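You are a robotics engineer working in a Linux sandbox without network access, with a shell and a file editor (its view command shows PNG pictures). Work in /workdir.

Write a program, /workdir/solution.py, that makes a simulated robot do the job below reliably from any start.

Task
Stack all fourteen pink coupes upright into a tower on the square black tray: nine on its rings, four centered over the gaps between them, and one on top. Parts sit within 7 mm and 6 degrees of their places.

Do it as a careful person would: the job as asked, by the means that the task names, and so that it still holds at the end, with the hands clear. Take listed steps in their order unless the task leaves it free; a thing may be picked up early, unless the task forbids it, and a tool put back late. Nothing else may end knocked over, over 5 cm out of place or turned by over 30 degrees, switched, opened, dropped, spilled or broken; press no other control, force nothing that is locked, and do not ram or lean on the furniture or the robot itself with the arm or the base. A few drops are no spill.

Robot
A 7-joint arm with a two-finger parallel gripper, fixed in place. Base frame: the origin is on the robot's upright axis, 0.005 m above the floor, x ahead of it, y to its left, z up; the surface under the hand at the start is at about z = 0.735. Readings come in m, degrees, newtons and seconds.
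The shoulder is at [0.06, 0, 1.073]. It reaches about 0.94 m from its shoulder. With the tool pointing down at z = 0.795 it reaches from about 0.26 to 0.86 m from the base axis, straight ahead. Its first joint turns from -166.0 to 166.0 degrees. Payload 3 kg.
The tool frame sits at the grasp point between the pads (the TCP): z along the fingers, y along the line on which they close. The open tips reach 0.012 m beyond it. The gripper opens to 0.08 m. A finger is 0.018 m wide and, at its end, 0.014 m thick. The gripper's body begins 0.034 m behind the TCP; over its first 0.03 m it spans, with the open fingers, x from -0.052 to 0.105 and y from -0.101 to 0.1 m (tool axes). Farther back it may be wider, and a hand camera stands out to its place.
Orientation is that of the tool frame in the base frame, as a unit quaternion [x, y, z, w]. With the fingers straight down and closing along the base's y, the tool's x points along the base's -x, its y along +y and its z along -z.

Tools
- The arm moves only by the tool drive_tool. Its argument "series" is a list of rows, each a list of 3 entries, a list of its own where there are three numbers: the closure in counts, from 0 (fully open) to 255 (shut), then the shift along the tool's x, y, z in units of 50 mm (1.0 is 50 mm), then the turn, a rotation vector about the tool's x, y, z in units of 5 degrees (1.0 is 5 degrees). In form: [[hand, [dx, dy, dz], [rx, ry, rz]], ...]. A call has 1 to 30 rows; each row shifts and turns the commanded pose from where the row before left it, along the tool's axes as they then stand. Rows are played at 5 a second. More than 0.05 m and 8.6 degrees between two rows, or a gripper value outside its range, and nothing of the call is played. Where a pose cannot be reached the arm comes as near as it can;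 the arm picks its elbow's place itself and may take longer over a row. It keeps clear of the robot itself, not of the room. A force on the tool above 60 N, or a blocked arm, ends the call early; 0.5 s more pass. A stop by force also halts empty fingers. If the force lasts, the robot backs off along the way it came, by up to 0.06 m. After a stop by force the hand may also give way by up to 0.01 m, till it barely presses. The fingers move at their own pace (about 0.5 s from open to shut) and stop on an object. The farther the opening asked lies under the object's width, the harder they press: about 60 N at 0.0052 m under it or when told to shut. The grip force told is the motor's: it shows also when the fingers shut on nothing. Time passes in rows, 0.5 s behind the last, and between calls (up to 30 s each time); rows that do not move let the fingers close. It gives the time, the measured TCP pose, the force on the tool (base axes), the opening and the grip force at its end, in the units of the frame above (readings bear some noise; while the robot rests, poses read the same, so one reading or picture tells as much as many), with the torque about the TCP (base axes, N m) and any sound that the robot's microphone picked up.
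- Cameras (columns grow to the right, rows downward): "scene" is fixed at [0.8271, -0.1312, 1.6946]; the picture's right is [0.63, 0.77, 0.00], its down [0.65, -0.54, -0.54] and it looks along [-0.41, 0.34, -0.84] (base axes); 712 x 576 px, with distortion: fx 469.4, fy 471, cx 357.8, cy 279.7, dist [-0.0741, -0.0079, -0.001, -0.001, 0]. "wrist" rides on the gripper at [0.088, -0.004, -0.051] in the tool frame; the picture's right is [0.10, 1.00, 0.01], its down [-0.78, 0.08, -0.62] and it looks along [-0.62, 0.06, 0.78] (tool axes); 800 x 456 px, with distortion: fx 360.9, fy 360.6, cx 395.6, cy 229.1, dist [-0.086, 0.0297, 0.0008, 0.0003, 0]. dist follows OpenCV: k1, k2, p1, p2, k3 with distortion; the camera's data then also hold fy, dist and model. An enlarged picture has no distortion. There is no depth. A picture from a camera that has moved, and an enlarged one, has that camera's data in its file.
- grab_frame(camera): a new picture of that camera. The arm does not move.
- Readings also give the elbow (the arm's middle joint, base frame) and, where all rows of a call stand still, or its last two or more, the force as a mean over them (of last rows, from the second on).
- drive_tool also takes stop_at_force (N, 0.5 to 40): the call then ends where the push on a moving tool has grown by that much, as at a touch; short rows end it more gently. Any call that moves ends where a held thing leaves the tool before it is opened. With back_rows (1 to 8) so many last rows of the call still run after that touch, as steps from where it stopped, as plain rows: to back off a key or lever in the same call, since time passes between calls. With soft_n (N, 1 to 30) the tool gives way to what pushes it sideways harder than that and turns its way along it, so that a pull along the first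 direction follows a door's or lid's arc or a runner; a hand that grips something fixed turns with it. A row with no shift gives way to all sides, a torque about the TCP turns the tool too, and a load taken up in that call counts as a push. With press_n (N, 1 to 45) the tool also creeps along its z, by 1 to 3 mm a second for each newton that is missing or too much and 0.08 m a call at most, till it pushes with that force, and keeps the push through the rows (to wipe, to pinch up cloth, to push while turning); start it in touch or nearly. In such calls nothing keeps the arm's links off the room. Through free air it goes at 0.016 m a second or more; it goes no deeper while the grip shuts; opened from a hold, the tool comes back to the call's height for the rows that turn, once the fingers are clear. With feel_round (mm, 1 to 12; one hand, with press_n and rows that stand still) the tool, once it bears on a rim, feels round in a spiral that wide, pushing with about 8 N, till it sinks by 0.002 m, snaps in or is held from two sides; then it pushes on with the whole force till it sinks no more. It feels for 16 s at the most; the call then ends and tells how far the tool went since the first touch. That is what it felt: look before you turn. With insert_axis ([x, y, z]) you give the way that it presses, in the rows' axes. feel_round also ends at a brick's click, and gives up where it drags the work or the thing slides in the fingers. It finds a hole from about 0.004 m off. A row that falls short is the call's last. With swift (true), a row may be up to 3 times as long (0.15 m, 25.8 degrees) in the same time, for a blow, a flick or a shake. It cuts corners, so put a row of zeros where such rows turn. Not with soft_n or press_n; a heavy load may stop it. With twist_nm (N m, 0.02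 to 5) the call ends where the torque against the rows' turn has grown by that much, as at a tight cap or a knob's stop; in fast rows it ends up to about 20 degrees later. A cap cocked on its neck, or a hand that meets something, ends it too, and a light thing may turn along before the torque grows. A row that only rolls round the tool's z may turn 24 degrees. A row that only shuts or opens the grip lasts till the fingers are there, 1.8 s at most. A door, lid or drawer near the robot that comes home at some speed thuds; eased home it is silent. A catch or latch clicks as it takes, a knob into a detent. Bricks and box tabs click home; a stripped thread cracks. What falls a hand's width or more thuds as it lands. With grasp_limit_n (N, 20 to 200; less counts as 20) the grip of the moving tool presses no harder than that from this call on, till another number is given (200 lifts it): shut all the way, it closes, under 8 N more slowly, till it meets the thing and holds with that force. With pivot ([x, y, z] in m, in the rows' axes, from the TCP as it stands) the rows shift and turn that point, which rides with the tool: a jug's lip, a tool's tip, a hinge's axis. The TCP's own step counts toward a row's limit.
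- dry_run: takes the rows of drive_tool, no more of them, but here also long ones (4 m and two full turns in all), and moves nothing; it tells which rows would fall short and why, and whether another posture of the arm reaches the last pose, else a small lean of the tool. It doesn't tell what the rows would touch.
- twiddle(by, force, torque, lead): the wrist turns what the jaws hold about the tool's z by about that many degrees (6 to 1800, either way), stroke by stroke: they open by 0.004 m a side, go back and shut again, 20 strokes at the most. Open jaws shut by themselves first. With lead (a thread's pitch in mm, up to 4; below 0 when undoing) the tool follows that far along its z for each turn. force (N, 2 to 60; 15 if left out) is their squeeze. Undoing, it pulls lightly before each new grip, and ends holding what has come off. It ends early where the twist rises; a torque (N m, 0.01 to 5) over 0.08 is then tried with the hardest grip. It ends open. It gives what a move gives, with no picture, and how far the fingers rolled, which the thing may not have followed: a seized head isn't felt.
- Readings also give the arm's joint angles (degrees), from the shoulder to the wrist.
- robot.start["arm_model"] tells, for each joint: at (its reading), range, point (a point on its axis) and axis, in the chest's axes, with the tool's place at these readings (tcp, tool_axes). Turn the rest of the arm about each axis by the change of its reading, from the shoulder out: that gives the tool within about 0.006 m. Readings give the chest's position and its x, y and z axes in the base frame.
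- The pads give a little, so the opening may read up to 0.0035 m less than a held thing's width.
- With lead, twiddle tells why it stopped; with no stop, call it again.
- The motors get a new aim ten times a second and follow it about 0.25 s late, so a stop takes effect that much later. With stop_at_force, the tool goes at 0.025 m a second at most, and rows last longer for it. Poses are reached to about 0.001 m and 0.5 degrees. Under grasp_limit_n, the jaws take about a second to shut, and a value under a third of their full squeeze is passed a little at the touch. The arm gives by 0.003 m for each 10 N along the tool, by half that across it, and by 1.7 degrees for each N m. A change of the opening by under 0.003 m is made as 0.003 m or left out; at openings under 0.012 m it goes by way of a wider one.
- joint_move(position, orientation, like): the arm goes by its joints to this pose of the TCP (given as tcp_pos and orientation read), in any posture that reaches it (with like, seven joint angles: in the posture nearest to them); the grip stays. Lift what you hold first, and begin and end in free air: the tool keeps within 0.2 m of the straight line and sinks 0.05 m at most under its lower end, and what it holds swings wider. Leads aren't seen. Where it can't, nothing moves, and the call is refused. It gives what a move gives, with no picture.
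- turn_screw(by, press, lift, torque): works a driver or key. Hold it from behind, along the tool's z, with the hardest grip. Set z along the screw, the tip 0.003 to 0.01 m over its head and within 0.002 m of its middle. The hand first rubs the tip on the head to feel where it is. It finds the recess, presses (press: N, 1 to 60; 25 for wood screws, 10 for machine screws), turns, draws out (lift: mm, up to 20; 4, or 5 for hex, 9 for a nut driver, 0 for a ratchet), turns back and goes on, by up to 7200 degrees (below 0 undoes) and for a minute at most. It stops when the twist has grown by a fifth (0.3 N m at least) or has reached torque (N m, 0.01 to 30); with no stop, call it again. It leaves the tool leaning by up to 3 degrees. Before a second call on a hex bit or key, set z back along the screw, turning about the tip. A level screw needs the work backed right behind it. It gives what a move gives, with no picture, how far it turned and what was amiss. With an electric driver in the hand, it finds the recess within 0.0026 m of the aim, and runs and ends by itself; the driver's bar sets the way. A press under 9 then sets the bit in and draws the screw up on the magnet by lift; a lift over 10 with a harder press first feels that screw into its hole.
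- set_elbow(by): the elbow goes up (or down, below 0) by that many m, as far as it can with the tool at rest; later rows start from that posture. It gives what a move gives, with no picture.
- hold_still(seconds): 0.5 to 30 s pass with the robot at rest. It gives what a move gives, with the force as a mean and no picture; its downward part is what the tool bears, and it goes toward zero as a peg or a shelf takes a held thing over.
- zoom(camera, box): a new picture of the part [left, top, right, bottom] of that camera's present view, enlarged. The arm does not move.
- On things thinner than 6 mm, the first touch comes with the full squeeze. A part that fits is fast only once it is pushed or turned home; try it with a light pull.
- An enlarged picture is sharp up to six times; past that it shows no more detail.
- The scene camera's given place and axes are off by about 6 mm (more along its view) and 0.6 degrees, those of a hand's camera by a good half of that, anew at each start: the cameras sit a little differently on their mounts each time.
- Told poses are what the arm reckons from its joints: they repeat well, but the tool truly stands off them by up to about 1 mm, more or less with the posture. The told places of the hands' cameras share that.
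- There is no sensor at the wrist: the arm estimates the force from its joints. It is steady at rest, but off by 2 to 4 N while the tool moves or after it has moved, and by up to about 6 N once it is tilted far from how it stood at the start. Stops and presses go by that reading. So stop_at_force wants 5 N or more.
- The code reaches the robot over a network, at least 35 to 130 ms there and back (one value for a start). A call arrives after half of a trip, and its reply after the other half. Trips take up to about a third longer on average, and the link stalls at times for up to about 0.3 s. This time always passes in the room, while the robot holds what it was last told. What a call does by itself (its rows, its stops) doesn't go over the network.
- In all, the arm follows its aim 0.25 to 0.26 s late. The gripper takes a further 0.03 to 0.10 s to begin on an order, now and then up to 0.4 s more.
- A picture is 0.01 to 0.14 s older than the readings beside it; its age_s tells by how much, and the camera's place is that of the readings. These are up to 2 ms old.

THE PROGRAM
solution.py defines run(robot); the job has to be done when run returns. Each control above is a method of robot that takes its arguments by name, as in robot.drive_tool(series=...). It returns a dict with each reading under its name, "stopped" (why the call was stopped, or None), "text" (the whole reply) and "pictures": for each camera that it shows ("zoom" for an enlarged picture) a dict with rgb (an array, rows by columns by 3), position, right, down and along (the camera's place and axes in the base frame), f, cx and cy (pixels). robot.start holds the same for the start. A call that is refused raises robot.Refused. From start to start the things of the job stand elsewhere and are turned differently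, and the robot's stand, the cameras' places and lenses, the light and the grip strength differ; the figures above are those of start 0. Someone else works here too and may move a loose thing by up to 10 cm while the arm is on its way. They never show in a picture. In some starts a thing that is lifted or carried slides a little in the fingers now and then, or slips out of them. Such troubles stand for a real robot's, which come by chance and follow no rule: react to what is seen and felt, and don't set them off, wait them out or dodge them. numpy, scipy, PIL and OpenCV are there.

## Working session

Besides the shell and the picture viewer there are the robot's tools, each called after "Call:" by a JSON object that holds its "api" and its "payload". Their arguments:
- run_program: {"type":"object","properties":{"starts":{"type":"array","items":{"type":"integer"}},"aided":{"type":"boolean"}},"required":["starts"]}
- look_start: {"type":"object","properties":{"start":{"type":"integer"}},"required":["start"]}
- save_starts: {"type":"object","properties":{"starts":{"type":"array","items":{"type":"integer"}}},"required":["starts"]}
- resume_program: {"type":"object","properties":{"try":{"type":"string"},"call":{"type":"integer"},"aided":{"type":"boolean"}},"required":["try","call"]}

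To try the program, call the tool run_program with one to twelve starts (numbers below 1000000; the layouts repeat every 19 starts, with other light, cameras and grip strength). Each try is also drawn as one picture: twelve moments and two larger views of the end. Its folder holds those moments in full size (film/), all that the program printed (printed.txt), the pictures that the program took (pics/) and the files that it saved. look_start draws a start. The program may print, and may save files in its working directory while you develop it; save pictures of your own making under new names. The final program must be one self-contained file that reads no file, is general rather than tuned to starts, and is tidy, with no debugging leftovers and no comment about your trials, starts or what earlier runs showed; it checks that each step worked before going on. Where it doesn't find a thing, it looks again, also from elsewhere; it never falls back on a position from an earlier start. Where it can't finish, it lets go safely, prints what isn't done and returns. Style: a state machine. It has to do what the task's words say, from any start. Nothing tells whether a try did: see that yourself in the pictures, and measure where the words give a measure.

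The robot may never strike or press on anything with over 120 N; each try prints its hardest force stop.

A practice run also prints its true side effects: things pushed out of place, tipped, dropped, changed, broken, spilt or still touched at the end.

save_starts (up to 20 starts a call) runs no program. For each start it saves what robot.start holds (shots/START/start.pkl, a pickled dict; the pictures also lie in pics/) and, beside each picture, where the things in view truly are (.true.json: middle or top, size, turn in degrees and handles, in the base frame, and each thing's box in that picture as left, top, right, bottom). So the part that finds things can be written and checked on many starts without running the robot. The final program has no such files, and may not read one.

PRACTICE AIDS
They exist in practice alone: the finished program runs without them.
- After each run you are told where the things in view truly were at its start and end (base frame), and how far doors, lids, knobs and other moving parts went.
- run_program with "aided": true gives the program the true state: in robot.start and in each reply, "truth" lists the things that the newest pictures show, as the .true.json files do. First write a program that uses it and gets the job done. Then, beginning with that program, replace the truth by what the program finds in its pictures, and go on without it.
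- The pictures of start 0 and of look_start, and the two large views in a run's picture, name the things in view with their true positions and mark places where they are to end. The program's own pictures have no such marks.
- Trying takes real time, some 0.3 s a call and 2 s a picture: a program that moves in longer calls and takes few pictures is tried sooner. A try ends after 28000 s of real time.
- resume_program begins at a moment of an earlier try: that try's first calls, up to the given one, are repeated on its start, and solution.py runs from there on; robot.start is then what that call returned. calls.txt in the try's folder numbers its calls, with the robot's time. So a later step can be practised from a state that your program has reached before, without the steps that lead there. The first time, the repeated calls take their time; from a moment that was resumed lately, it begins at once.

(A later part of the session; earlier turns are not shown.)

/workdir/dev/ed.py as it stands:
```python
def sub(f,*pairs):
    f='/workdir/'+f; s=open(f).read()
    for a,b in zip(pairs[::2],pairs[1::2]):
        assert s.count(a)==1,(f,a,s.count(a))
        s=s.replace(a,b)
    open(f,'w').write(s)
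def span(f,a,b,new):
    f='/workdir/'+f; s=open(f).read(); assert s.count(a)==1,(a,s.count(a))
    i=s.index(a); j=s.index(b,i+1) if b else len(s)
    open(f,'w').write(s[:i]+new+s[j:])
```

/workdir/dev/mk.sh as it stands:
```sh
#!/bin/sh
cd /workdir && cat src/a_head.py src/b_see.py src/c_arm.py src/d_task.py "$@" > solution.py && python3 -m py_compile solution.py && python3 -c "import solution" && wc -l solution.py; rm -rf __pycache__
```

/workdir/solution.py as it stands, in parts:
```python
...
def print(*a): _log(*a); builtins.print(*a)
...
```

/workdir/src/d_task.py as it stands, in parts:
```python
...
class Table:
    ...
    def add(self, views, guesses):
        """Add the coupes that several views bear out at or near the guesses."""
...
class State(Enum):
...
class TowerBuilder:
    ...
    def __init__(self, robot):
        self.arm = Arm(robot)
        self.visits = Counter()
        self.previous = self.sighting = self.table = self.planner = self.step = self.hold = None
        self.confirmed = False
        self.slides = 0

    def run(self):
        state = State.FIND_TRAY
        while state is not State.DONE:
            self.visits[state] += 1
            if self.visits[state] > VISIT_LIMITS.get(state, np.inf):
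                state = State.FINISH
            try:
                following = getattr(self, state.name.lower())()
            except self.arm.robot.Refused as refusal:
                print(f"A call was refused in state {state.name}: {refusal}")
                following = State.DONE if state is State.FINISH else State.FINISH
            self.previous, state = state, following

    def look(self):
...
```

Call:
{"api": "run_program", "payload": {"starts": [84,85,90,91,92,93,94,95,96,97], "aided": true}}

```text
start 84: the program ran to its end; ended at 572 s after 340 calls; force stops 0; side effects: none; picture: runs/028_start84/film.png
truly, at the start (base frame, m): square drip tray middle [0.494, 0.509, 0.748], turned -38.0 degrees; tasting coupe middle [0.164, 0.782, 0.782], turned 51.0 degrees; tasting coupe middle [0.148, 0.685, 0.782], turned -110.0 degrees; tasting coupe middle [0.246, 0.742, 0.782], turned -124.0 degrees; tasting coupe middle [0.247, 0.621, 0.782], turned 113.0 degrees; tasting coupe middle [0.31, 0.657, 0.782], turned -2.0 degrees; tasting coupe middle [0.311, 0.571, 0.782], turned -114.0 degrees; tasting coupe middle [0.39, 0.627, 0.782], turned 39.0 degrees; tasting coupe middle [0.621, 0.396, 0.782], turned 130.0 degrees; tasting coupe middle [0.617, 0.305, 0.782], turned -49.0 degrees; tasting coupe middle [0.686, 0.329, 0.782], turned -42.0 degrees; tasting coupe middle [0.679, 0.247, 0.782], turned -67.0 degrees; tasting coupe middle [0.764, 0.263, 0.782], turned -32.0 degrees; tasting coupe middle [0.728, 0.199, 0.782], turned 89.0 degrees; tasting coupe middle [0.829, 0.208, 0.782], turned -144.0 degrees
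truly, at the end (base frame, m): square drip tray middle [0.494, 0.509, 0.748], turned -38.0 degrees; tasting coupe middle [0.499, 0.468, 0.852], turned 96.0 degrees; tasting coupe middle [0.536, 0.513, 0.852], turned -59.0 degrees; tasting coupe middle [0.454, 0.505, 0.852], turned -124.0 degrees; tasting coupe middle [0.575, 0.518, 0.781], turned 68.0 degrees; tasting coupe middle [0.541, 0.472, 0.781], turned 48.0 degrees; tasting coupe middle [0.449, 0.545, 0.781], turned -138.0 degrees; tasting coupe middle [0.495, 0.508, 0.781], turned 38.0 degrees; tasting coupe middle [0.53, 0.553, 0.781], turned 129.0 degrees; tasting coupe middle [0.457, 0.463, 0.781], turned -50.0 degrees; tasting coupe middle [0.485, 0.589, 0.781], turned 3.0 degrees; tasting coupe middle [0.413, 0.5, 0.781], turned -57.0 degrees; tasting coupe middle [0.503, 0.428, 0.781], turned -76.0 degrees; tasting coupe middle [0.49, 0.55, 0.852], turned 89.0 degrees; tasting coupe middle [0.494, 0.509, 0.923], turned -144.0 degrees
The tower stands.
FIN1 CAL1 SUR4 CHO17 APP15 GRA15 CAR15 SET15 REL15 FIN1
WORST 2.1 0

start 85: the program ran to its end; ended at 566 s after 346 calls; force stops 0; side effects: none; picture: runs/028_start85/film.png
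truly, at the start (base frame, m): square drip tray middle [0.522, 0.433, 0.739], turned -57.0 degrees; tasting coupe middle [0.251, 0.813, 0.776], turned 141.0 degrees; tasting coupe middle [0.203, 0.756, 0.776], turned 41.0 degrees; tasting coupe middle [0.285, 0.749, 0.776], turned 145.0 degrees; tasting coupe middle [0.262, 0.681, 0.776], turned 123.0 degrees; tasting coupe middle [0.357, 0.678, 0.776], turned 77.0 degrees; tasting coupe middle [0.324, 0.612, 0.776], turned -93.0 degrees; tasting coupe middle [0.413, 0.611, 0.776], turned -137.0 degrees; tasting coupe middle [0.642, 0.256, 0.776], turned 174.0 degrees; tasting coupe middle [0.633, 0.181, 0.776], turned -14.0 degrees; tasting coupe middle [0.708, 0.213, 0.776], turned 180.0 degrees; tasting coupe middle [0.7, 0.125, 0.776], turned -22.0 degrees; tasting coupe middle [0.787, 0.138, 0.776], turned 54.0 degrees; tasting coupe middle [0.751, 0.07, 0.776], turned 113.0 degrees; tasting coupe middle [0.828, 0.075, 0.776], turned 104.0 degrees; serving tray middle [0.712, 0.15, 0.739], turned -42.0 degrees
truly, at the end (base frame, m): square drip tray middle [0.522, 0.433, 0.739], turned -57.0 degrees; tasting coupe middle [0.523, 0.434, 0.928], turned 131.0 degrees; tasting coupe middle [0.565, 0.423, 0.851], turned 80.0 degrees; tasting coupe middle [0.513, 0.39, 0.851], turned 65.0 degrees; tasting coupe middle [0.607, 0.416, 0.775], turned 67.0 degrees; tasting coupe middle [0.54, 0.518, 0.775], turned 113.0 degrees; tasting coupe middle [0.574, 0.466, 0.775], turned -94.0 degrees; tasting coupe middle [0.522, 0.433, 0.775], turned -137.0 degrees; tasting coupe middle [0.488, 0.484, 0.775], turned 169.0 degrees; tasting coupe middle [0.556, 0.38, 0.775], turned 26.0 degrees; tasting coupe middle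 [0.47, 0.399, 0.775], turned 179.0 degrees; tasting coupe middle [0.436, 0.45, 0.775], turned -113.0 degrees; tasting coupe middle [0.504, 0.347, 0.775], turned -26.0 degrees; tasting coupe middle [0.531, 0.476, 0.851], turned 114.0 degrees; tasting coupe middle [0.48, 0.443, 0.851], turned 104.0 degrees
The tower stands.
FIN1 CAL1 SUR5 CHO17 APP15 GRA14 CAR14 SET14 REL14 REC1 FIN1
WORST 1.7 0

start 90: the program ran to its end; ended at 523 s after 319 calls; force stops 0; side effects: none; picture: runs/028_start90/film.png
truly, at the start (base frame, m): square drip tray middle [0.491, 0.477, 0.754], turned -31.0 degrees; tasting coupe middle [0.103, 0.78, 0.792], turned -123.0 degrees; tasting coupe middle [0.109, 0.697, 0.792], turned 77.0 degrees; tasting coupe middle [0.167, 0.741, 0.792], turned -102.0 degrees; tasting coupe middle [0.177, 0.668, 0.792], turned -86.0 degrees; tasting coupe middle [0.269, 0.685, 0.792], turned -121.0 degrees; tasting coupe middle [0.231, 0.606, 0.792], turned 5.0 degrees; tasting coupe middle [0.334, 0.639, 0.792], turned -92.0 degrees; tasting coupe middle [0.684, 0.332, 0.792], turned 46.0 degrees; tasting coupe middle [0.628, 0.257, 0.792], turned 124.0 degrees; tasting coupe middle [0.733, 0.246, 0.792], turned -176.0 degrees; tasting coupe middle [0.682, 0.183, 0.792], turned -49.0 degrees; tasting coupe middle [0.795, 0.204, 0.792], turned 96.0 degrees; tasting coupe middle [0.753, 0.118, 0.792], turned 32.0 degrees; tasting coupe middle [0.84, 0.115, 0.792], turned -68.0 degrees; serving tray middle [0.193, 0.694, 0.753], turned -33.0 degrees
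truly, at the end (base frame, m): square drip tray middle [0.491, 0.477, 0.754], turned -31.0 degrees; tasting coupe middle [0.501, 0.432, 0.871], turned -157.0 degrees; tasting coupe middle [0.402, 0.453, 0.791], turned 132.0 degrees; tasting coupe middle [0.48, 0.522, 0.871], turned -71.0 degrees; tasting coupe middle [0.579, 0.5, 0.791], turned 179.0 degrees; tasting coupe middle [0.547, 0.444, 0.791], turned -160.0 degrees; tasting coupe middle [0.458, 0.421, 0.791], turned -20.0 degrees; tasting coupe middle [0.524, 0.532, 0.791], turned -62.0 degrees; tasting coupe middle [0.491, 0.476, 0.791], turned 51.0 degrees; tasting coupe middle [0.435, 0.51, 0.791], turned 84.0 degrees; tasting coupe middle [0.536, 0.489, 0.871], turned 174.0 degrees; tasting coupe middle [0.469, 0.565, 0.791], turned 6.0 degrees; tasting coupe middle [0.447, 0.466, 0.871], turned 96.0 degrees; tasting coupe middle [0.514, 0.389, 0.791], turned -3.0 degrees; tasting coupe middle [0.492, 0.478, 0.951], turned -68.0 degrees
The tower stands.
FIN1 CAL1 SUR4 CHO16 APP14 GRA14 CAR14 SET14 REL14 FIN1
WORST 1.8 0

start 91: the program ran to its end; ended at 554 s after 339 calls; force stops 0; side effects: none; picture: runs/028_start91/film.png
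truly, at the start (base frame, m): square drip tray middle [0.542, 0.353, 0.745], turned -54.0 degrees; tasting coupe middle [0.2, 0.696, 0.784], turned -92.0 degrees; tasting coupe middle [0.149, 0.606, 0.784], turned 164.0 degrees; tasting coupe middle [0.248, 0.628, 0.784], turned 71.0 degrees; tasting coupe middle [0.22, 0.54, 0.784], turned -14.0 degrees; tasting coupe middle [0.305, 0.566, 0.784], turned 128.0 degrees; tasting coupe middle [0.296, 0.457, 0.784], turned -169.0 degrees; tasting coupe middle [0.37, 0.482, 0.784], turned 7.0 degrees; tasting coupe middle [0.694, 0.223, 0.784], turned -31.0 degrees; tasting coupe middle [0.643, 0.159, 0.784], turned -132.0 degrees; tasting coupe middle [0.743, 0.164, 0.784], turned 97.0 degrees; tasting coupe middle [0.723, 0.06, 0.784], turned -105.0 degrees; tasting coupe middle [0.807, 0.075, 0.784], turned 138.0 degrees; tasting coupe middle [0.775, 0.002, 0.784], turned -109.0 degrees; tasting coupe middle [0.853, 0.001, 0.784], turned 103.0 degrees; serving tray middle [0.259, 0.555, 0.746], turned -49.0 degrees
truly, at the end (base frame, m): square drip tray middle [0.542, 0.353, 0.745], turned -54.0 degrees; tasting coupe middle [0.534, 0.308, 0.862], turned -137.0 degrees; tasting coupe middle [0.498, 0.36, 0.862], turned 164.0 degrees; tasting coupe middle [0.588, 0.344, 0.862], turned 91.0 degrees; tasting coupe middle [0.633, 0.339, 0.783], turned -60.0 degrees; tasting coupe middle [0.556, 0.442, 0.783], turned -167.0 degrees; tasting coupe middle [0.58, 0.301, 0.783], turned 146.0 degrees; tasting coupe middle [0.541, 0.352, 0.783], turned 7.0 degrees; tasting coupe middle [0.504, 0.404, 0.783], turned 49.0 degrees; tasting coupe middle [0.595, 0.391, 0.783], turned -131.0 degrees; tasting coupe middle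 [0.489, 0.315, 0.783], turned 97.0 degrees; tasting coupe middle [0.452, 0.366, 0.783], turned -30.0 degrees; tasting coupe middle [0.528, 0.262, 0.783], turned 163.0 degrees; tasting coupe middle [0.55, 0.398, 0.862], turned -109.0 degrees; tasting coupe middle [0.544, 0.353, 0.942], turned 104.0 degrees
The tower stands.
FIN1 CAL1 SUR5 CHO17 APP15 GRA14 CAR14 SET14 REL14 REC1 FIN1
WORST 2.1 0

start 92: the program ran to its end; ended at 564 s after 352 calls; force stops 0; side effects: none; picture: runs/028_start92/film.png
truly, at the start (base frame, m): square drip tray middle [0.362, 0.358, 0.745], turned -61.0 degrees; tasting coupe middle [0.034, 0.677, 0.781], turned -177.0 degrees; tasting coupe middle [0.021, 0.573, 0.781], turned -112.0 degrees; tasting coupe middle [0.089, 0.61, 0.781], turned 56.0 degrees; tasting coupe middle [0.072, 0.527, 0.781], turned 107.0 degrees; tasting coupe middle [0.142, 0.556, 0.781], turned 78.0 degrees; tasting coupe middle [0.142, 0.489, 0.781], turned -17.0 degrees; tasting coupe middle [0.238, 0.518, 0.781], turned 53.0 degrees; tasting coupe middle [0.5, 0.213, 0.781], turned 71.0 degrees; tasting coupe middle [0.516, 0.136, 0.781], turned -125.0 degrees; tasting coupe middle [0.58, 0.188, 0.781], turned 24.0 degrees; tasting coupe middle [0.576, 0.088, 0.781], turned 75.0 degrees; tasting coupe middle [0.662, 0.137, 0.781], turned -148.0 degrees; tasting coupe middle [0.672, 0.068, 0.781], turned 77.0 degrees; tasting coupe middle [0.746, 0.078, 0.781], turned 97.0 degrees; serving tray middle [0.098, 0.565, 0.746], turned -37.0 degrees
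truly, at the end (base frame, m): square drip tray middle [0.362, 0.358, 0.745], turned -61.0 degrees; tasting coupe middle [0.35, 0.318, 0.852], turned -152.0 degrees; tasting coupe middle [0.339, 0.278, 0.78], turned -177.0 degrees; tasting coupe middle [0.373, 0.397, 0.852], turned 27.0 degrees; tasting coupe middle [0.281, 0.379, 0.78], turned 177.0 degrees; tasting coupe middle [0.402, 0.345, 0.852], turned 107.0 degrees; tasting coupe middle [0.391, 0.306, 0.78], turned -22.0 degrees; tasting coupe middle [0.413, 0.387, 0.78], turned 53.0 degrees; tasting coupe middle [0.361, 0.357, 0.78], turned 70.0 degrees; tasting coupe middle [0.31, 0.328, 0.78], turned -95.0 degrees; tasting coupe middle [0.333, 0.408, 0.78], turned 54.0 degrees; tasting coupe middle [0.385, 0.437, 0.78], turned 101.0 degrees; tasting coupe middle [0.443, 0.335, 0.78], turned -122.0 degrees; tasting coupe middle [0.322, 0.369, 0.852], turned 77.0 degrees; tasting coupe middle [0.363, 0.358, 0.924], turned 95.0 degrees
The tower stands.
FIN1 CAL1 SUR5 CHO17 APP15 GRA14 CAR15 SET15 REL14 REC1 FIN1
WORST 2.2 0

start 93: the program ran to its end; ended at 523 s after 325 calls; force stops 0; side effects: none; picture: runs/028_start93/film.png
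truly, at the start (base frame, m): square drip tray middle [0.394, 0.352, 0.753], turned -41.0 degrees; tasting coupe middle [0.095, 0.69, 0.79], turned 157.0 degrees; tasting coupe middle [0.069, 0.603, 0.79], turned 165.0 degrees; tasting coupe middle [0.144, 0.617, 0.79], turned -137.0 degrees; tasting coupe middle [0.129, 0.542, 0.79], turned 70.0 degrees; tasting coupe middle [0.217, 0.571, 0.79], turned -139.0 degrees; tasting coupe middle [0.192, 0.492, 0.79], turned -149.0 degrees; tasting coupe middle [0.283, 0.504, 0.79], turned 74.0 degrees; tasting coupe middle [0.527, 0.23, 0.79], turned -142.0 degrees; tasting coupe middle [0.524, 0.151, 0.79], turned 118.0 degrees; tasting coupe middle [0.6, 0.163, 0.79], turned -111.0 degrees; tasting coupe middle [0.572, 0.087, 0.79], turned 152.0 degrees; tasting coupe middle [0.662, 0.115, 0.79], turned -175.0 degrees; tasting coupe middle [0.653, 0.02, 0.79], turned -124.0 degrees; tasting coupe middle [0.714, 0.063, 0.79], turned 138.0 degrees; pink p letter middle [0.435, 0.595, 0.781], turned -99.0 degrees
truly, at the end (base frame, m): square drip tray middle [0.394, 0.352, 0.753], turned -41.0 degrees; tasting coupe middle [0.394, 0.353, 0.943], turned 143.0 degrees; tasting coupe middle [0.39, 0.396, 0.866], turned 165.0 degrees; tasting coupe middle [0.4, 0.264, 0.789], turned -92.0 degrees; tasting coupe middle [0.306, 0.345, 0.789], turned 96.0 degrees; tasting coupe middle [0.353, 0.305, 0.789], turned -134.0 degrees; tasting coupe middle [0.346, 0.393, 0.789], turned -169.0 degrees; tasting coupe middle [0.435, 0.399, 0.789], turned 74.0 degrees; tasting coupe middle [0.393, 0.352, 0.789], turned -143.0 degrees; tasting coupe middle [0.441, 0.311, 0.789], turned 113.0 degrees; tasting coupe middle [0.387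, 0.44, 0.789], turned -126.0 degrees; tasting coupe middle [0.351, 0.349, 0.866], turned 156.0 degrees; tasting coupe middle [0.439, 0.355, 0.866], turned -169.0 degrees; tasting coupe middle [0.397, 0.308, 0.866], turned -172.0 degrees
The tower stands.
FIN1 CAL1 SUR4 CHO16 APP14 GRA14 CAR14 SET14 REL14 FIN1
WORST 1.1 0

start 94: the program ran to its end; ended at 561 s after 323 calls; force stops 0; side effects: none; picture: runs/028_start94/film.png
truly, at the start (base frame, m): square drip tray middle [0.471, 0.378, 0.747], turned -44.0 degrees; tasting coupe middle [0.135, 0.723, 0.781], turned -129.0 degrees; tasting coupe middle [0.125, 0.652, 0.781], turned 157.0 degrees; tasting coupe middle [0.196, 0.678, 0.781], turned -5.0 degrees; tasting coupe middle [0.188, 0.586, 0.781], turned 129.0 degrees; tasting coupe middle [0.253, 0.611, 0.781], turned 62.0 degrees; tasting coupe middle [0.234, 0.525, 0.781], turned -100.0 degrees; tasting coupe middle [0.308, 0.529, 0.781], turned -100.0 degrees; tasting coupe middle [0.649, 0.291, 0.781], turned -26.0 degrees; tasting coupe middle [0.656, 0.195, 0.781], turned 75.0 degrees; tasting coupe middle [0.729, 0.264, 0.781], turned -127.0 degrees; tasting coupe middle [0.721, 0.152, 0.781], turned -93.0 degrees; tasting coupe middle [0.797, 0.185, 0.781], turned -42.0 degrees; tasting coupe middle [0.791, 0.114, 0.781], turned -2.0 degrees; tasting coupe middle [0.852, 0.141, 0.781], turned -124.0 degrees; pink tube middle [0.666, 0.437, 0.778], turned -21.0 degrees
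truly, at the end (base frame, m): square drip tray middle [0.471, 0.378, 0.747], turned -44.0 degrees; tasting coupe middle [0.512, 0.381, 0.849], turned -174.0 degrees; tasting coupe middle [0.473, 0.299, 0.779], turned 117.0 degrees; tasting coupe middle [0.472, 0.419, 0.849], turned 10.0 degrees; tasting coupe middle [0.553, 0.38, 0.779], turned 89.0 degrees; tasting coupe middle [0.432, 0.338, 0.779], turned 62.0 degrees; tasting coupe middle [0.512, 0.338, 0.779], turned -65.0 degrees; tasting coupe middle [0.51, 0.418, 0.779], turned -100.0 degrees; tasting coupe middle [0.472, 0.378, 0.779], turned -27.0 degrees; tasting coupe middle [0.431, 0.418, 0.779], turned 44.0 degrees; tasting coupe middle [0.433, 0.38, 0.849], turned -127.0 degrees; tasting coupe middle [0.47, 0.457, 0.779], turned -38.0 degrees; tasting coupe middle [0.473, 0.337, 0.849], turned 28.0 degrees; tasting coupe middle [0.392, 0.376, 0.779], turned 47.0 degrees; tasting coupe middle [0.472, 0.38, 0.918], turned -124.0 degrees
The tower stands.
FIN1 CAL1 SUR4 CHO16 APP14 GRA14 CAR14 SET14 REL14 FIN1
WORST 3.3 0

start 95: the program ran to its end; ended at 739 s after 466 calls; force stops 0; side effects: none; picture: runs/028_start95/film.png
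truly, at the start (base frame, m): square drip tray middle [0.433, 0.402, 0.74], turned -46.0 degrees; tasting coupe middle [0.073, 0.762, 0.775], turned 120.0 degrees; tasting coupe middle [0.072, 0.653, 0.775], turned -164.0 degrees; tasting coupe middle [0.166, 0.671, 0.775], turned 57.0 degrees; tasting coupe middle [0.147, 0.576, 0.775], turned 163.0 degrees; tasting coupe middle [0.21, 0.601, 0.775], turned -144.0 degrees; tasting coupe middle [0.189, 0.511, 0.775], turned 114.0 degrees; tasting coupe middle [0.274, 0.568, 0.775], turned 148.0 degrees; tasting coupe middle [0.578, 0.257, 0.775], turned 49.0 degrees; tasting coupe middle [0.548, 0.17, 0.775], turned 93.0 degrees; tasting coupe middle [0.63, 0.213, 0.775], turned 73.0 degrees; tasting coupe middle [0.613, 0.121, 0.775], turned 26.0 degrees; tasting coupe middle [0.717, 0.148, 0.775], turned -32.0 degrees; tasting coupe middle [0.697, 0.047, 0.775], turned 38.0 degrees; tasting coupe middle [0.807, 0.072, 0.775], turned -156.0 degrees; serving tray middle [0.663, 0.143, 0.74], turned -41.0 degrees
truly, at the end (base frame, m): square drip tray middle [0.433, 0.402, 0.74], turned -46.0 degrees; tasting coupe middle [0.434, 0.402, 0.914], turned 155.0 degrees; tasting coupe middle [0.473, 0.401, 0.844], turned -119.0 degrees; tasting coupe middle [0.431, 0.322, 0.774], turned 8.0 degrees; tasting coupe middle [0.513, 0.402, 0.774], turned 112.0 degrees; tasting coupe middle [0.433, 0.484, 0.774], turned -104.0 degrees; tasting coupe middle [0.392, 0.361, 0.774], turned 91.0 degrees; tasting coupe middle [0.473, 0.442, 0.774], turned 173.0 degrees; tasting coupe middle [0.432, 0.401, 0.774], turned 89.0 degrees; tasting coupe middle [0.473, 0.362, 0.774], turned -155.0 degrees; tasting coupe middle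 [0.392, 0.442, 0.774], turned 13.0 degrees; tasting coupe middle [0.351, 0.403, 0.774], turned -18.0 degrees; tasting coupe middle [0.434, 0.443, 0.844], turned -32.0 degrees; tasting coupe middle [0.394, 0.403, 0.844], turned 37.0 degrees; tasting coupe middle [0.431, 0.362, 0.844], turned 154.0 degrees
The tower stands.
FIN1 CAL1 SUR8 CHO21 APP19 GRA19 CAR19 SET16 REL16 REC3 FIN1
WORST 1.9 0

start 96: the program ran to its end; ended at 532 s after 325 calls; force stops 0; side effects: none; picture: runs/028_start96/film.png
truly, at the start (base frame, m): square drip tray middle [0.455, 0.335, 0.745], turned -30.0 degrees; tasting coupe middle [0.096, 0.652, 0.783], turned 139.0 degrees; tasting coupe middle [0.102, 0.578, 0.783], turned 30.0 degrees; tasting coupe middle [0.172, 0.614, 0.783], turned -146.0 degrees; tasting coupe middle [0.175, 0.513, 0.783], turned -172.0 degrees; tasting coupe middle [0.24, 0.571, 0.783], turned -129.0 degrees; tasting coupe middle [0.242, 0.478, 0.783], turned 23.0 degrees; tasting coupe middle [0.345, 0.512, 0.783], turned -4.0 degrees; tasting coupe middle [0.645, 0.195, 0.783], turned 136.0 degrees; tasting coupe middle [0.627, 0.109, 0.783], turned -136.0 degrees; tasting coupe middle [0.707, 0.133, 0.783], turned -30.0 degrees; tasting coupe middle [0.717, 0.03, 0.783], turned 23.0 degrees; tasting coupe middle [0.787, 0.066, 0.783], turned 176.0 degrees; tasting coupe middle [0.78, -0.012, 0.783], turned 72.0 degrees; tasting coupe middle [0.848, 0.023, 0.783], turned 120.0 degrees; serving tray middle [0.734, 0.075, 0.745], turned -36.0 degrees
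truly, at the end (base frame, m): square drip tray middle [0.455, 0.335, 0.745], turned -30.0 degrees; tasting coupe middle [0.468, 0.291, 0.86], turned -156.0 degrees; tasting coupe middle [0.443, 0.378, 0.86], turned 25.0 degrees; tasting coupe middle [0.369, 0.311, 0.782], turned -81.0 degrees; tasting coupe middle [0.432, 0.422, 0.782], turned 163.0 degrees; tasting coupe middle [0.542, 0.358, 0.782], turned -140.0 degrees; tasting coupe middle [0.4, 0.367, 0.782], turned 8.0 degrees; tasting coupe middle [0.455, 0.335, 0.782], turned -9.0 degrees; tasting coupe middle [0.486, 0.39, 0.782], turned 131.0 degrees; tasting coupe middle [0.51, 0.303, 0.782], turned -166.0 degrees; tasting coupe middle [0.423, 0.28, 0.782], turned -31.0 degrees; tasting coupe middle [0.478, 0.248, 0.782], turned 18.0 degrees; tasting coupe middle [0.412, 0.324, 0.86], turned -158.0 degrees; tasting coupe middle [0.498, 0.346, 0.86], turned 42.0 degrees; tasting coupe middle [0.455, 0.336, 0.938], turned 120.0 degrees
The tower stands.
FIN1 CAL1 SUR4 CHO16 APP14 GRA14 CAR14 SET14 REL14 FIN1
WORST 1.5 0

start 97: the program ran to its end; ended at 561 s after 343 calls; force stops 0; side effects: none; picture: runs/028_start97/film.png
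truly, at the start (base frame, m): square drip tray middle [0.48, 0.321, 0.749], turned -66.0 degrees; tasting coupe middle [0.173, 0.723, 0.785], turned 38.0 degrees; tasting coupe middle [0.124, 0.655, 0.785], turned -127.0 degrees; tasting coupe middle [0.194, 0.636, 0.785], turned 172.0 degrees; tasting coupe middle [0.155, 0.576, 0.785], turned 59.0 degrees; tasting coupe middle [0.228, 0.558, 0.785], turned -48.0 degrees; tasting coupe middle [0.196, 0.459, 0.785], turned -39.0 degrees; tasting coupe middle [0.268, 0.487, 0.785], turned 88.0 degrees; tasting coupe middle [0.612, 0.198, 0.785], turned -174.0 degrees; tasting coupe middle [0.572, 0.105, 0.785], turned -139.0 degrees; tasting coupe middle [0.638, 0.131, 0.785], turned -53.0 degrees; tasting coupe middle [0.608, 0.025, 0.785], turned 11.0 degrees; tasting coupe middle [0.706, 0.036, 0.785], turned 144.0 degrees; tasting coupe middle [0.648, -0.055, 0.785], turned -168.0 degrees; tasting coupe middle [0.723, -0.05, 0.785], turned 42.0 degrees; serving tray middle [0.188, 0.578, 0.749], turned -66.0 degrees
truly, at the end (base frame, m): square drip tray middle [0.48, 0.321, 0.749], turned -66.0 degrees; tasting coupe middle [0.48, 0.322, 0.934], turned 38.0 degrees; tasting coupe middle [0.464, 0.281, 0.859], turned 175.0 degrees; tasting coupe middle [0.521, 0.306, 0.859], turned -148.0 degrees; tasting coupe middle [0.496, 0.361, 0.859], turned 54.0 degrees; tasting coupe middle [0.399, 0.351, 0.785], turned 17.0 degrees; tasting coupe middle [0.424, 0.297, 0.785], turned -39.0 degrees; tasting coupe middle [0.506, 0.266, 0.785], turned 103.0 degrees; tasting coupe middle [0.479, 0.32, 0.785], turned 166.0 degrees; tasting coupe middle [0.535, 0.346, 0.785], turned -139.0 degrees; tasting coupe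 middle [0.455, 0.376, 0.785], turned -17.0 degrees; tasting coupe middle [0.51, 0.401, 0.785], turned 42.0 degrees; tasting coupe middle [0.56, 0.291, 0.785], turned 174.0 degrees; tasting coupe middle [0.449, 0.242, 0.785], turned 132.0 degrees; tasting coupe middle [0.439, 0.337, 0.859], turned 43.0 degrees
The tower stands.
FIN1 CAL1 SUR5 CHO17 APP15 GRA14 CAR14 SET14 REL14 REC1 FIN1
WORST 1.4 0
```

```bash
cd /workdir/dev; python st.py 95 91 92 97 85 | cut -c1-190; grep ERRS ../runs/028_start94/log.txt
```

```text
== 028_start95
97 CARRY->RECOVER #97 drive t171 [548.1 171.3 899.4] F [-2.0, -0.1, -0.3] op 0.0262 0.1 stopped in row 5: the held thing left the tool
120 CARRY->RECOVER #120 drive t198 [189.1 512.3 883.6] F [-1.6, 0.6, 0.8] op 0.0244 0.0 stopped in row 4: the held thing left the tool
342 coupe [-0.017, 0.86, 0.77] 180
343 CARRY->RECOVER #343 drive t558 [123.9 711.2 935.2] F [-0.7, 0.8, -0.8] op 0.0189 0.0 stopped in row 7: the held thing left the tool
359 STOCK 14 changed True cpu 13.9 [-18.9 861.7 733.2] t179 s0.64
372 next_pick cpu 1.5 ([-18.9 861.7 733.2] t179 s0.64, None, slant 152 twist -26 lean 29)
379 laying cpu 0.1 ([124.7 585.2 765.6] t110 s0.00, None, slant 152 twist -95 lean 43)
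387 coupe [0.157, 0.58, 0.765] 86
405 STOCK 14 changed True cpu 11.7 [122.6 587.9 767.5] t87 s0.72
410 next_pick cpu 0.9 ([122.6 587.9 767.5] t87 s0.72, None, slant 40 twist 83 lean 47)
418 parking cpu 0.4 ([582.7 247.5 808.7] t0 s0.66, None, slant 40 twist 24 lean 40)
421 HOLD [-1.9 0.1 -3.8] [-35.2 0.4] 0.77
424 HOLD [-2.5 0.4 -3.7] [-35.2 0.2] 0.76
445 next_pick cpu 0.0 None
462 next_pick cpu 0.0 None
== 028_start91
93 APPROACH->RECOVER fit [297.1 456.7 823.5] t0 s0.10 d [ 0.6 -0.3 0. ]
320 next_pick cpu 0.0 None
335 next_pick cpu 0.0 None
== 028_start92
34 STOCK 14 changed True cpu 2.7 [ 34.5 676.1 819.9] t1 s0.56
127 CONTRADICTED->RECOVER CONTRADICTED
143 STOCK 14 changed False cpu 1.8 [ 34.5 676.1 819.9] t1 s0.56
228 STOCK 14 changed False cpu 1.1 [ 34.5 676.1 819.9] t1 s0.56
279 next_pick cpu 0.2 ([ 34.5 676.1 819.9] t1 s0.56, None, slant 0 twist -43 lean 1)
287 HOLD [-2.4 -0.5 -2.5] [0.1 0.1] 0.79
290 HOLD [-3.5 -0.3 -2.2] [0.3 0.2] 0.80
290 SET_DOWN->CARRY HOLD [-3.5 -0.3 -2.2] [0.3 0.2] 0.80
292 HOLD [-2.8 -0.5 -2.3] [-0.3 0.1] 0.83
295 HOLD [-3.5 -0.6 -1.6] [0.2 0. ] 0.82
332 next_pick cpu 0.0 None
348 next_pick cpu 0.0 None
== 028_start97
262 APPROACH->RECOVER fit [126.5 657.4 822.6] t0 s0.10 d [1.1 2.3 0. ]
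324 next_pick cpu 0.0 None
339 next_pick cpu 0.0 None
== 028_start85
93 APPROACH->RECOVER fit [632.7 183. 813.4] t0 s0.15 d [-0.3 0.9 0. ]
327 next_pick cpu 0.0 None
342 next_pick cpu 0.0 None
ERRS [(1.0, 0), (0.5, 0), (1.0, 0), (1.0, 0), (0.5, 0), (0.7, 0), (2.5, 0), (0.9, 0), (0.9, 0), (2.2, 0), (2.7, 0), (3.3, 0), (1.9, 0), (2.3, 0)]
```

```bash
cd /workdir/dev; cat > e3.py <<'E'
from ed import *
D='src/d_task.py'
sub(D,'''            except self.arm.robot.Refused as refusal:
                print(f"A call was refused in state {state.name}: {refusal}")
                following = State.DONE if state is State.FINISH else State.FINISH
            self.previous, state = state, following
''','''            except Exception as error:
                print(f"State {state.name} broke off: {error!r}")
                following = self.after_error(state)
            self.previous, state = state, following

    def after_error(self, state):
        """After a refused call or a failed computation, begin again from new pictures; the third time, give up."""
        self.errors += 1
        if state is State.FINISH:
            return State.DONE
        if self.errors >= 3:
            return State.FINISH
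        return State.SURVEY if self.table else State.FIND_TRAY
''','''        self.slides = 0

    def run''','''        self.slides = self.errors = 0

    def run''')
E
python e3.py; cd ..; dev/mk.sh; python -m pyflakes solution.py 2>&1 | head; awk 'length>120{print FILENAME": "FNR}' solution.py; python - <<'E'
import ast,re,collections
s=open('/workdir/solution.py').read(); t=ast.parse(s)
names=set()
for n in ast.walk(t):
    if isinstance(n,(ast.FunctionDef,ast.ClassDef)): names.add(n.name)
    if isinstance(n,ast.Name) and isinstance(n.ctx,ast.Store): names.add(n.id)
    if isinstance(n,ast.Attribute) and isinstance(n.ctx,ast.Store): names.add(n.attr)
    if isinstance(n,(ast.Import,ast.ImportFrom)): names|={a.asname or a.name for a in n.names}
print([n for n in names if len(re.findall(r'\b'+n+r'\b',s))<2])
E
grep -n -i -E "truth|open\(|pickle|trial|debug|earlier|start [0-9]" solution.py; wc -l solution.py
```

```text
1457 solution.py
python3.13: No module named pyflakes
['release', 'grasp', 'choose', 'set_down', 'finish', 'approach', 'recover']
1457 solution.py
```

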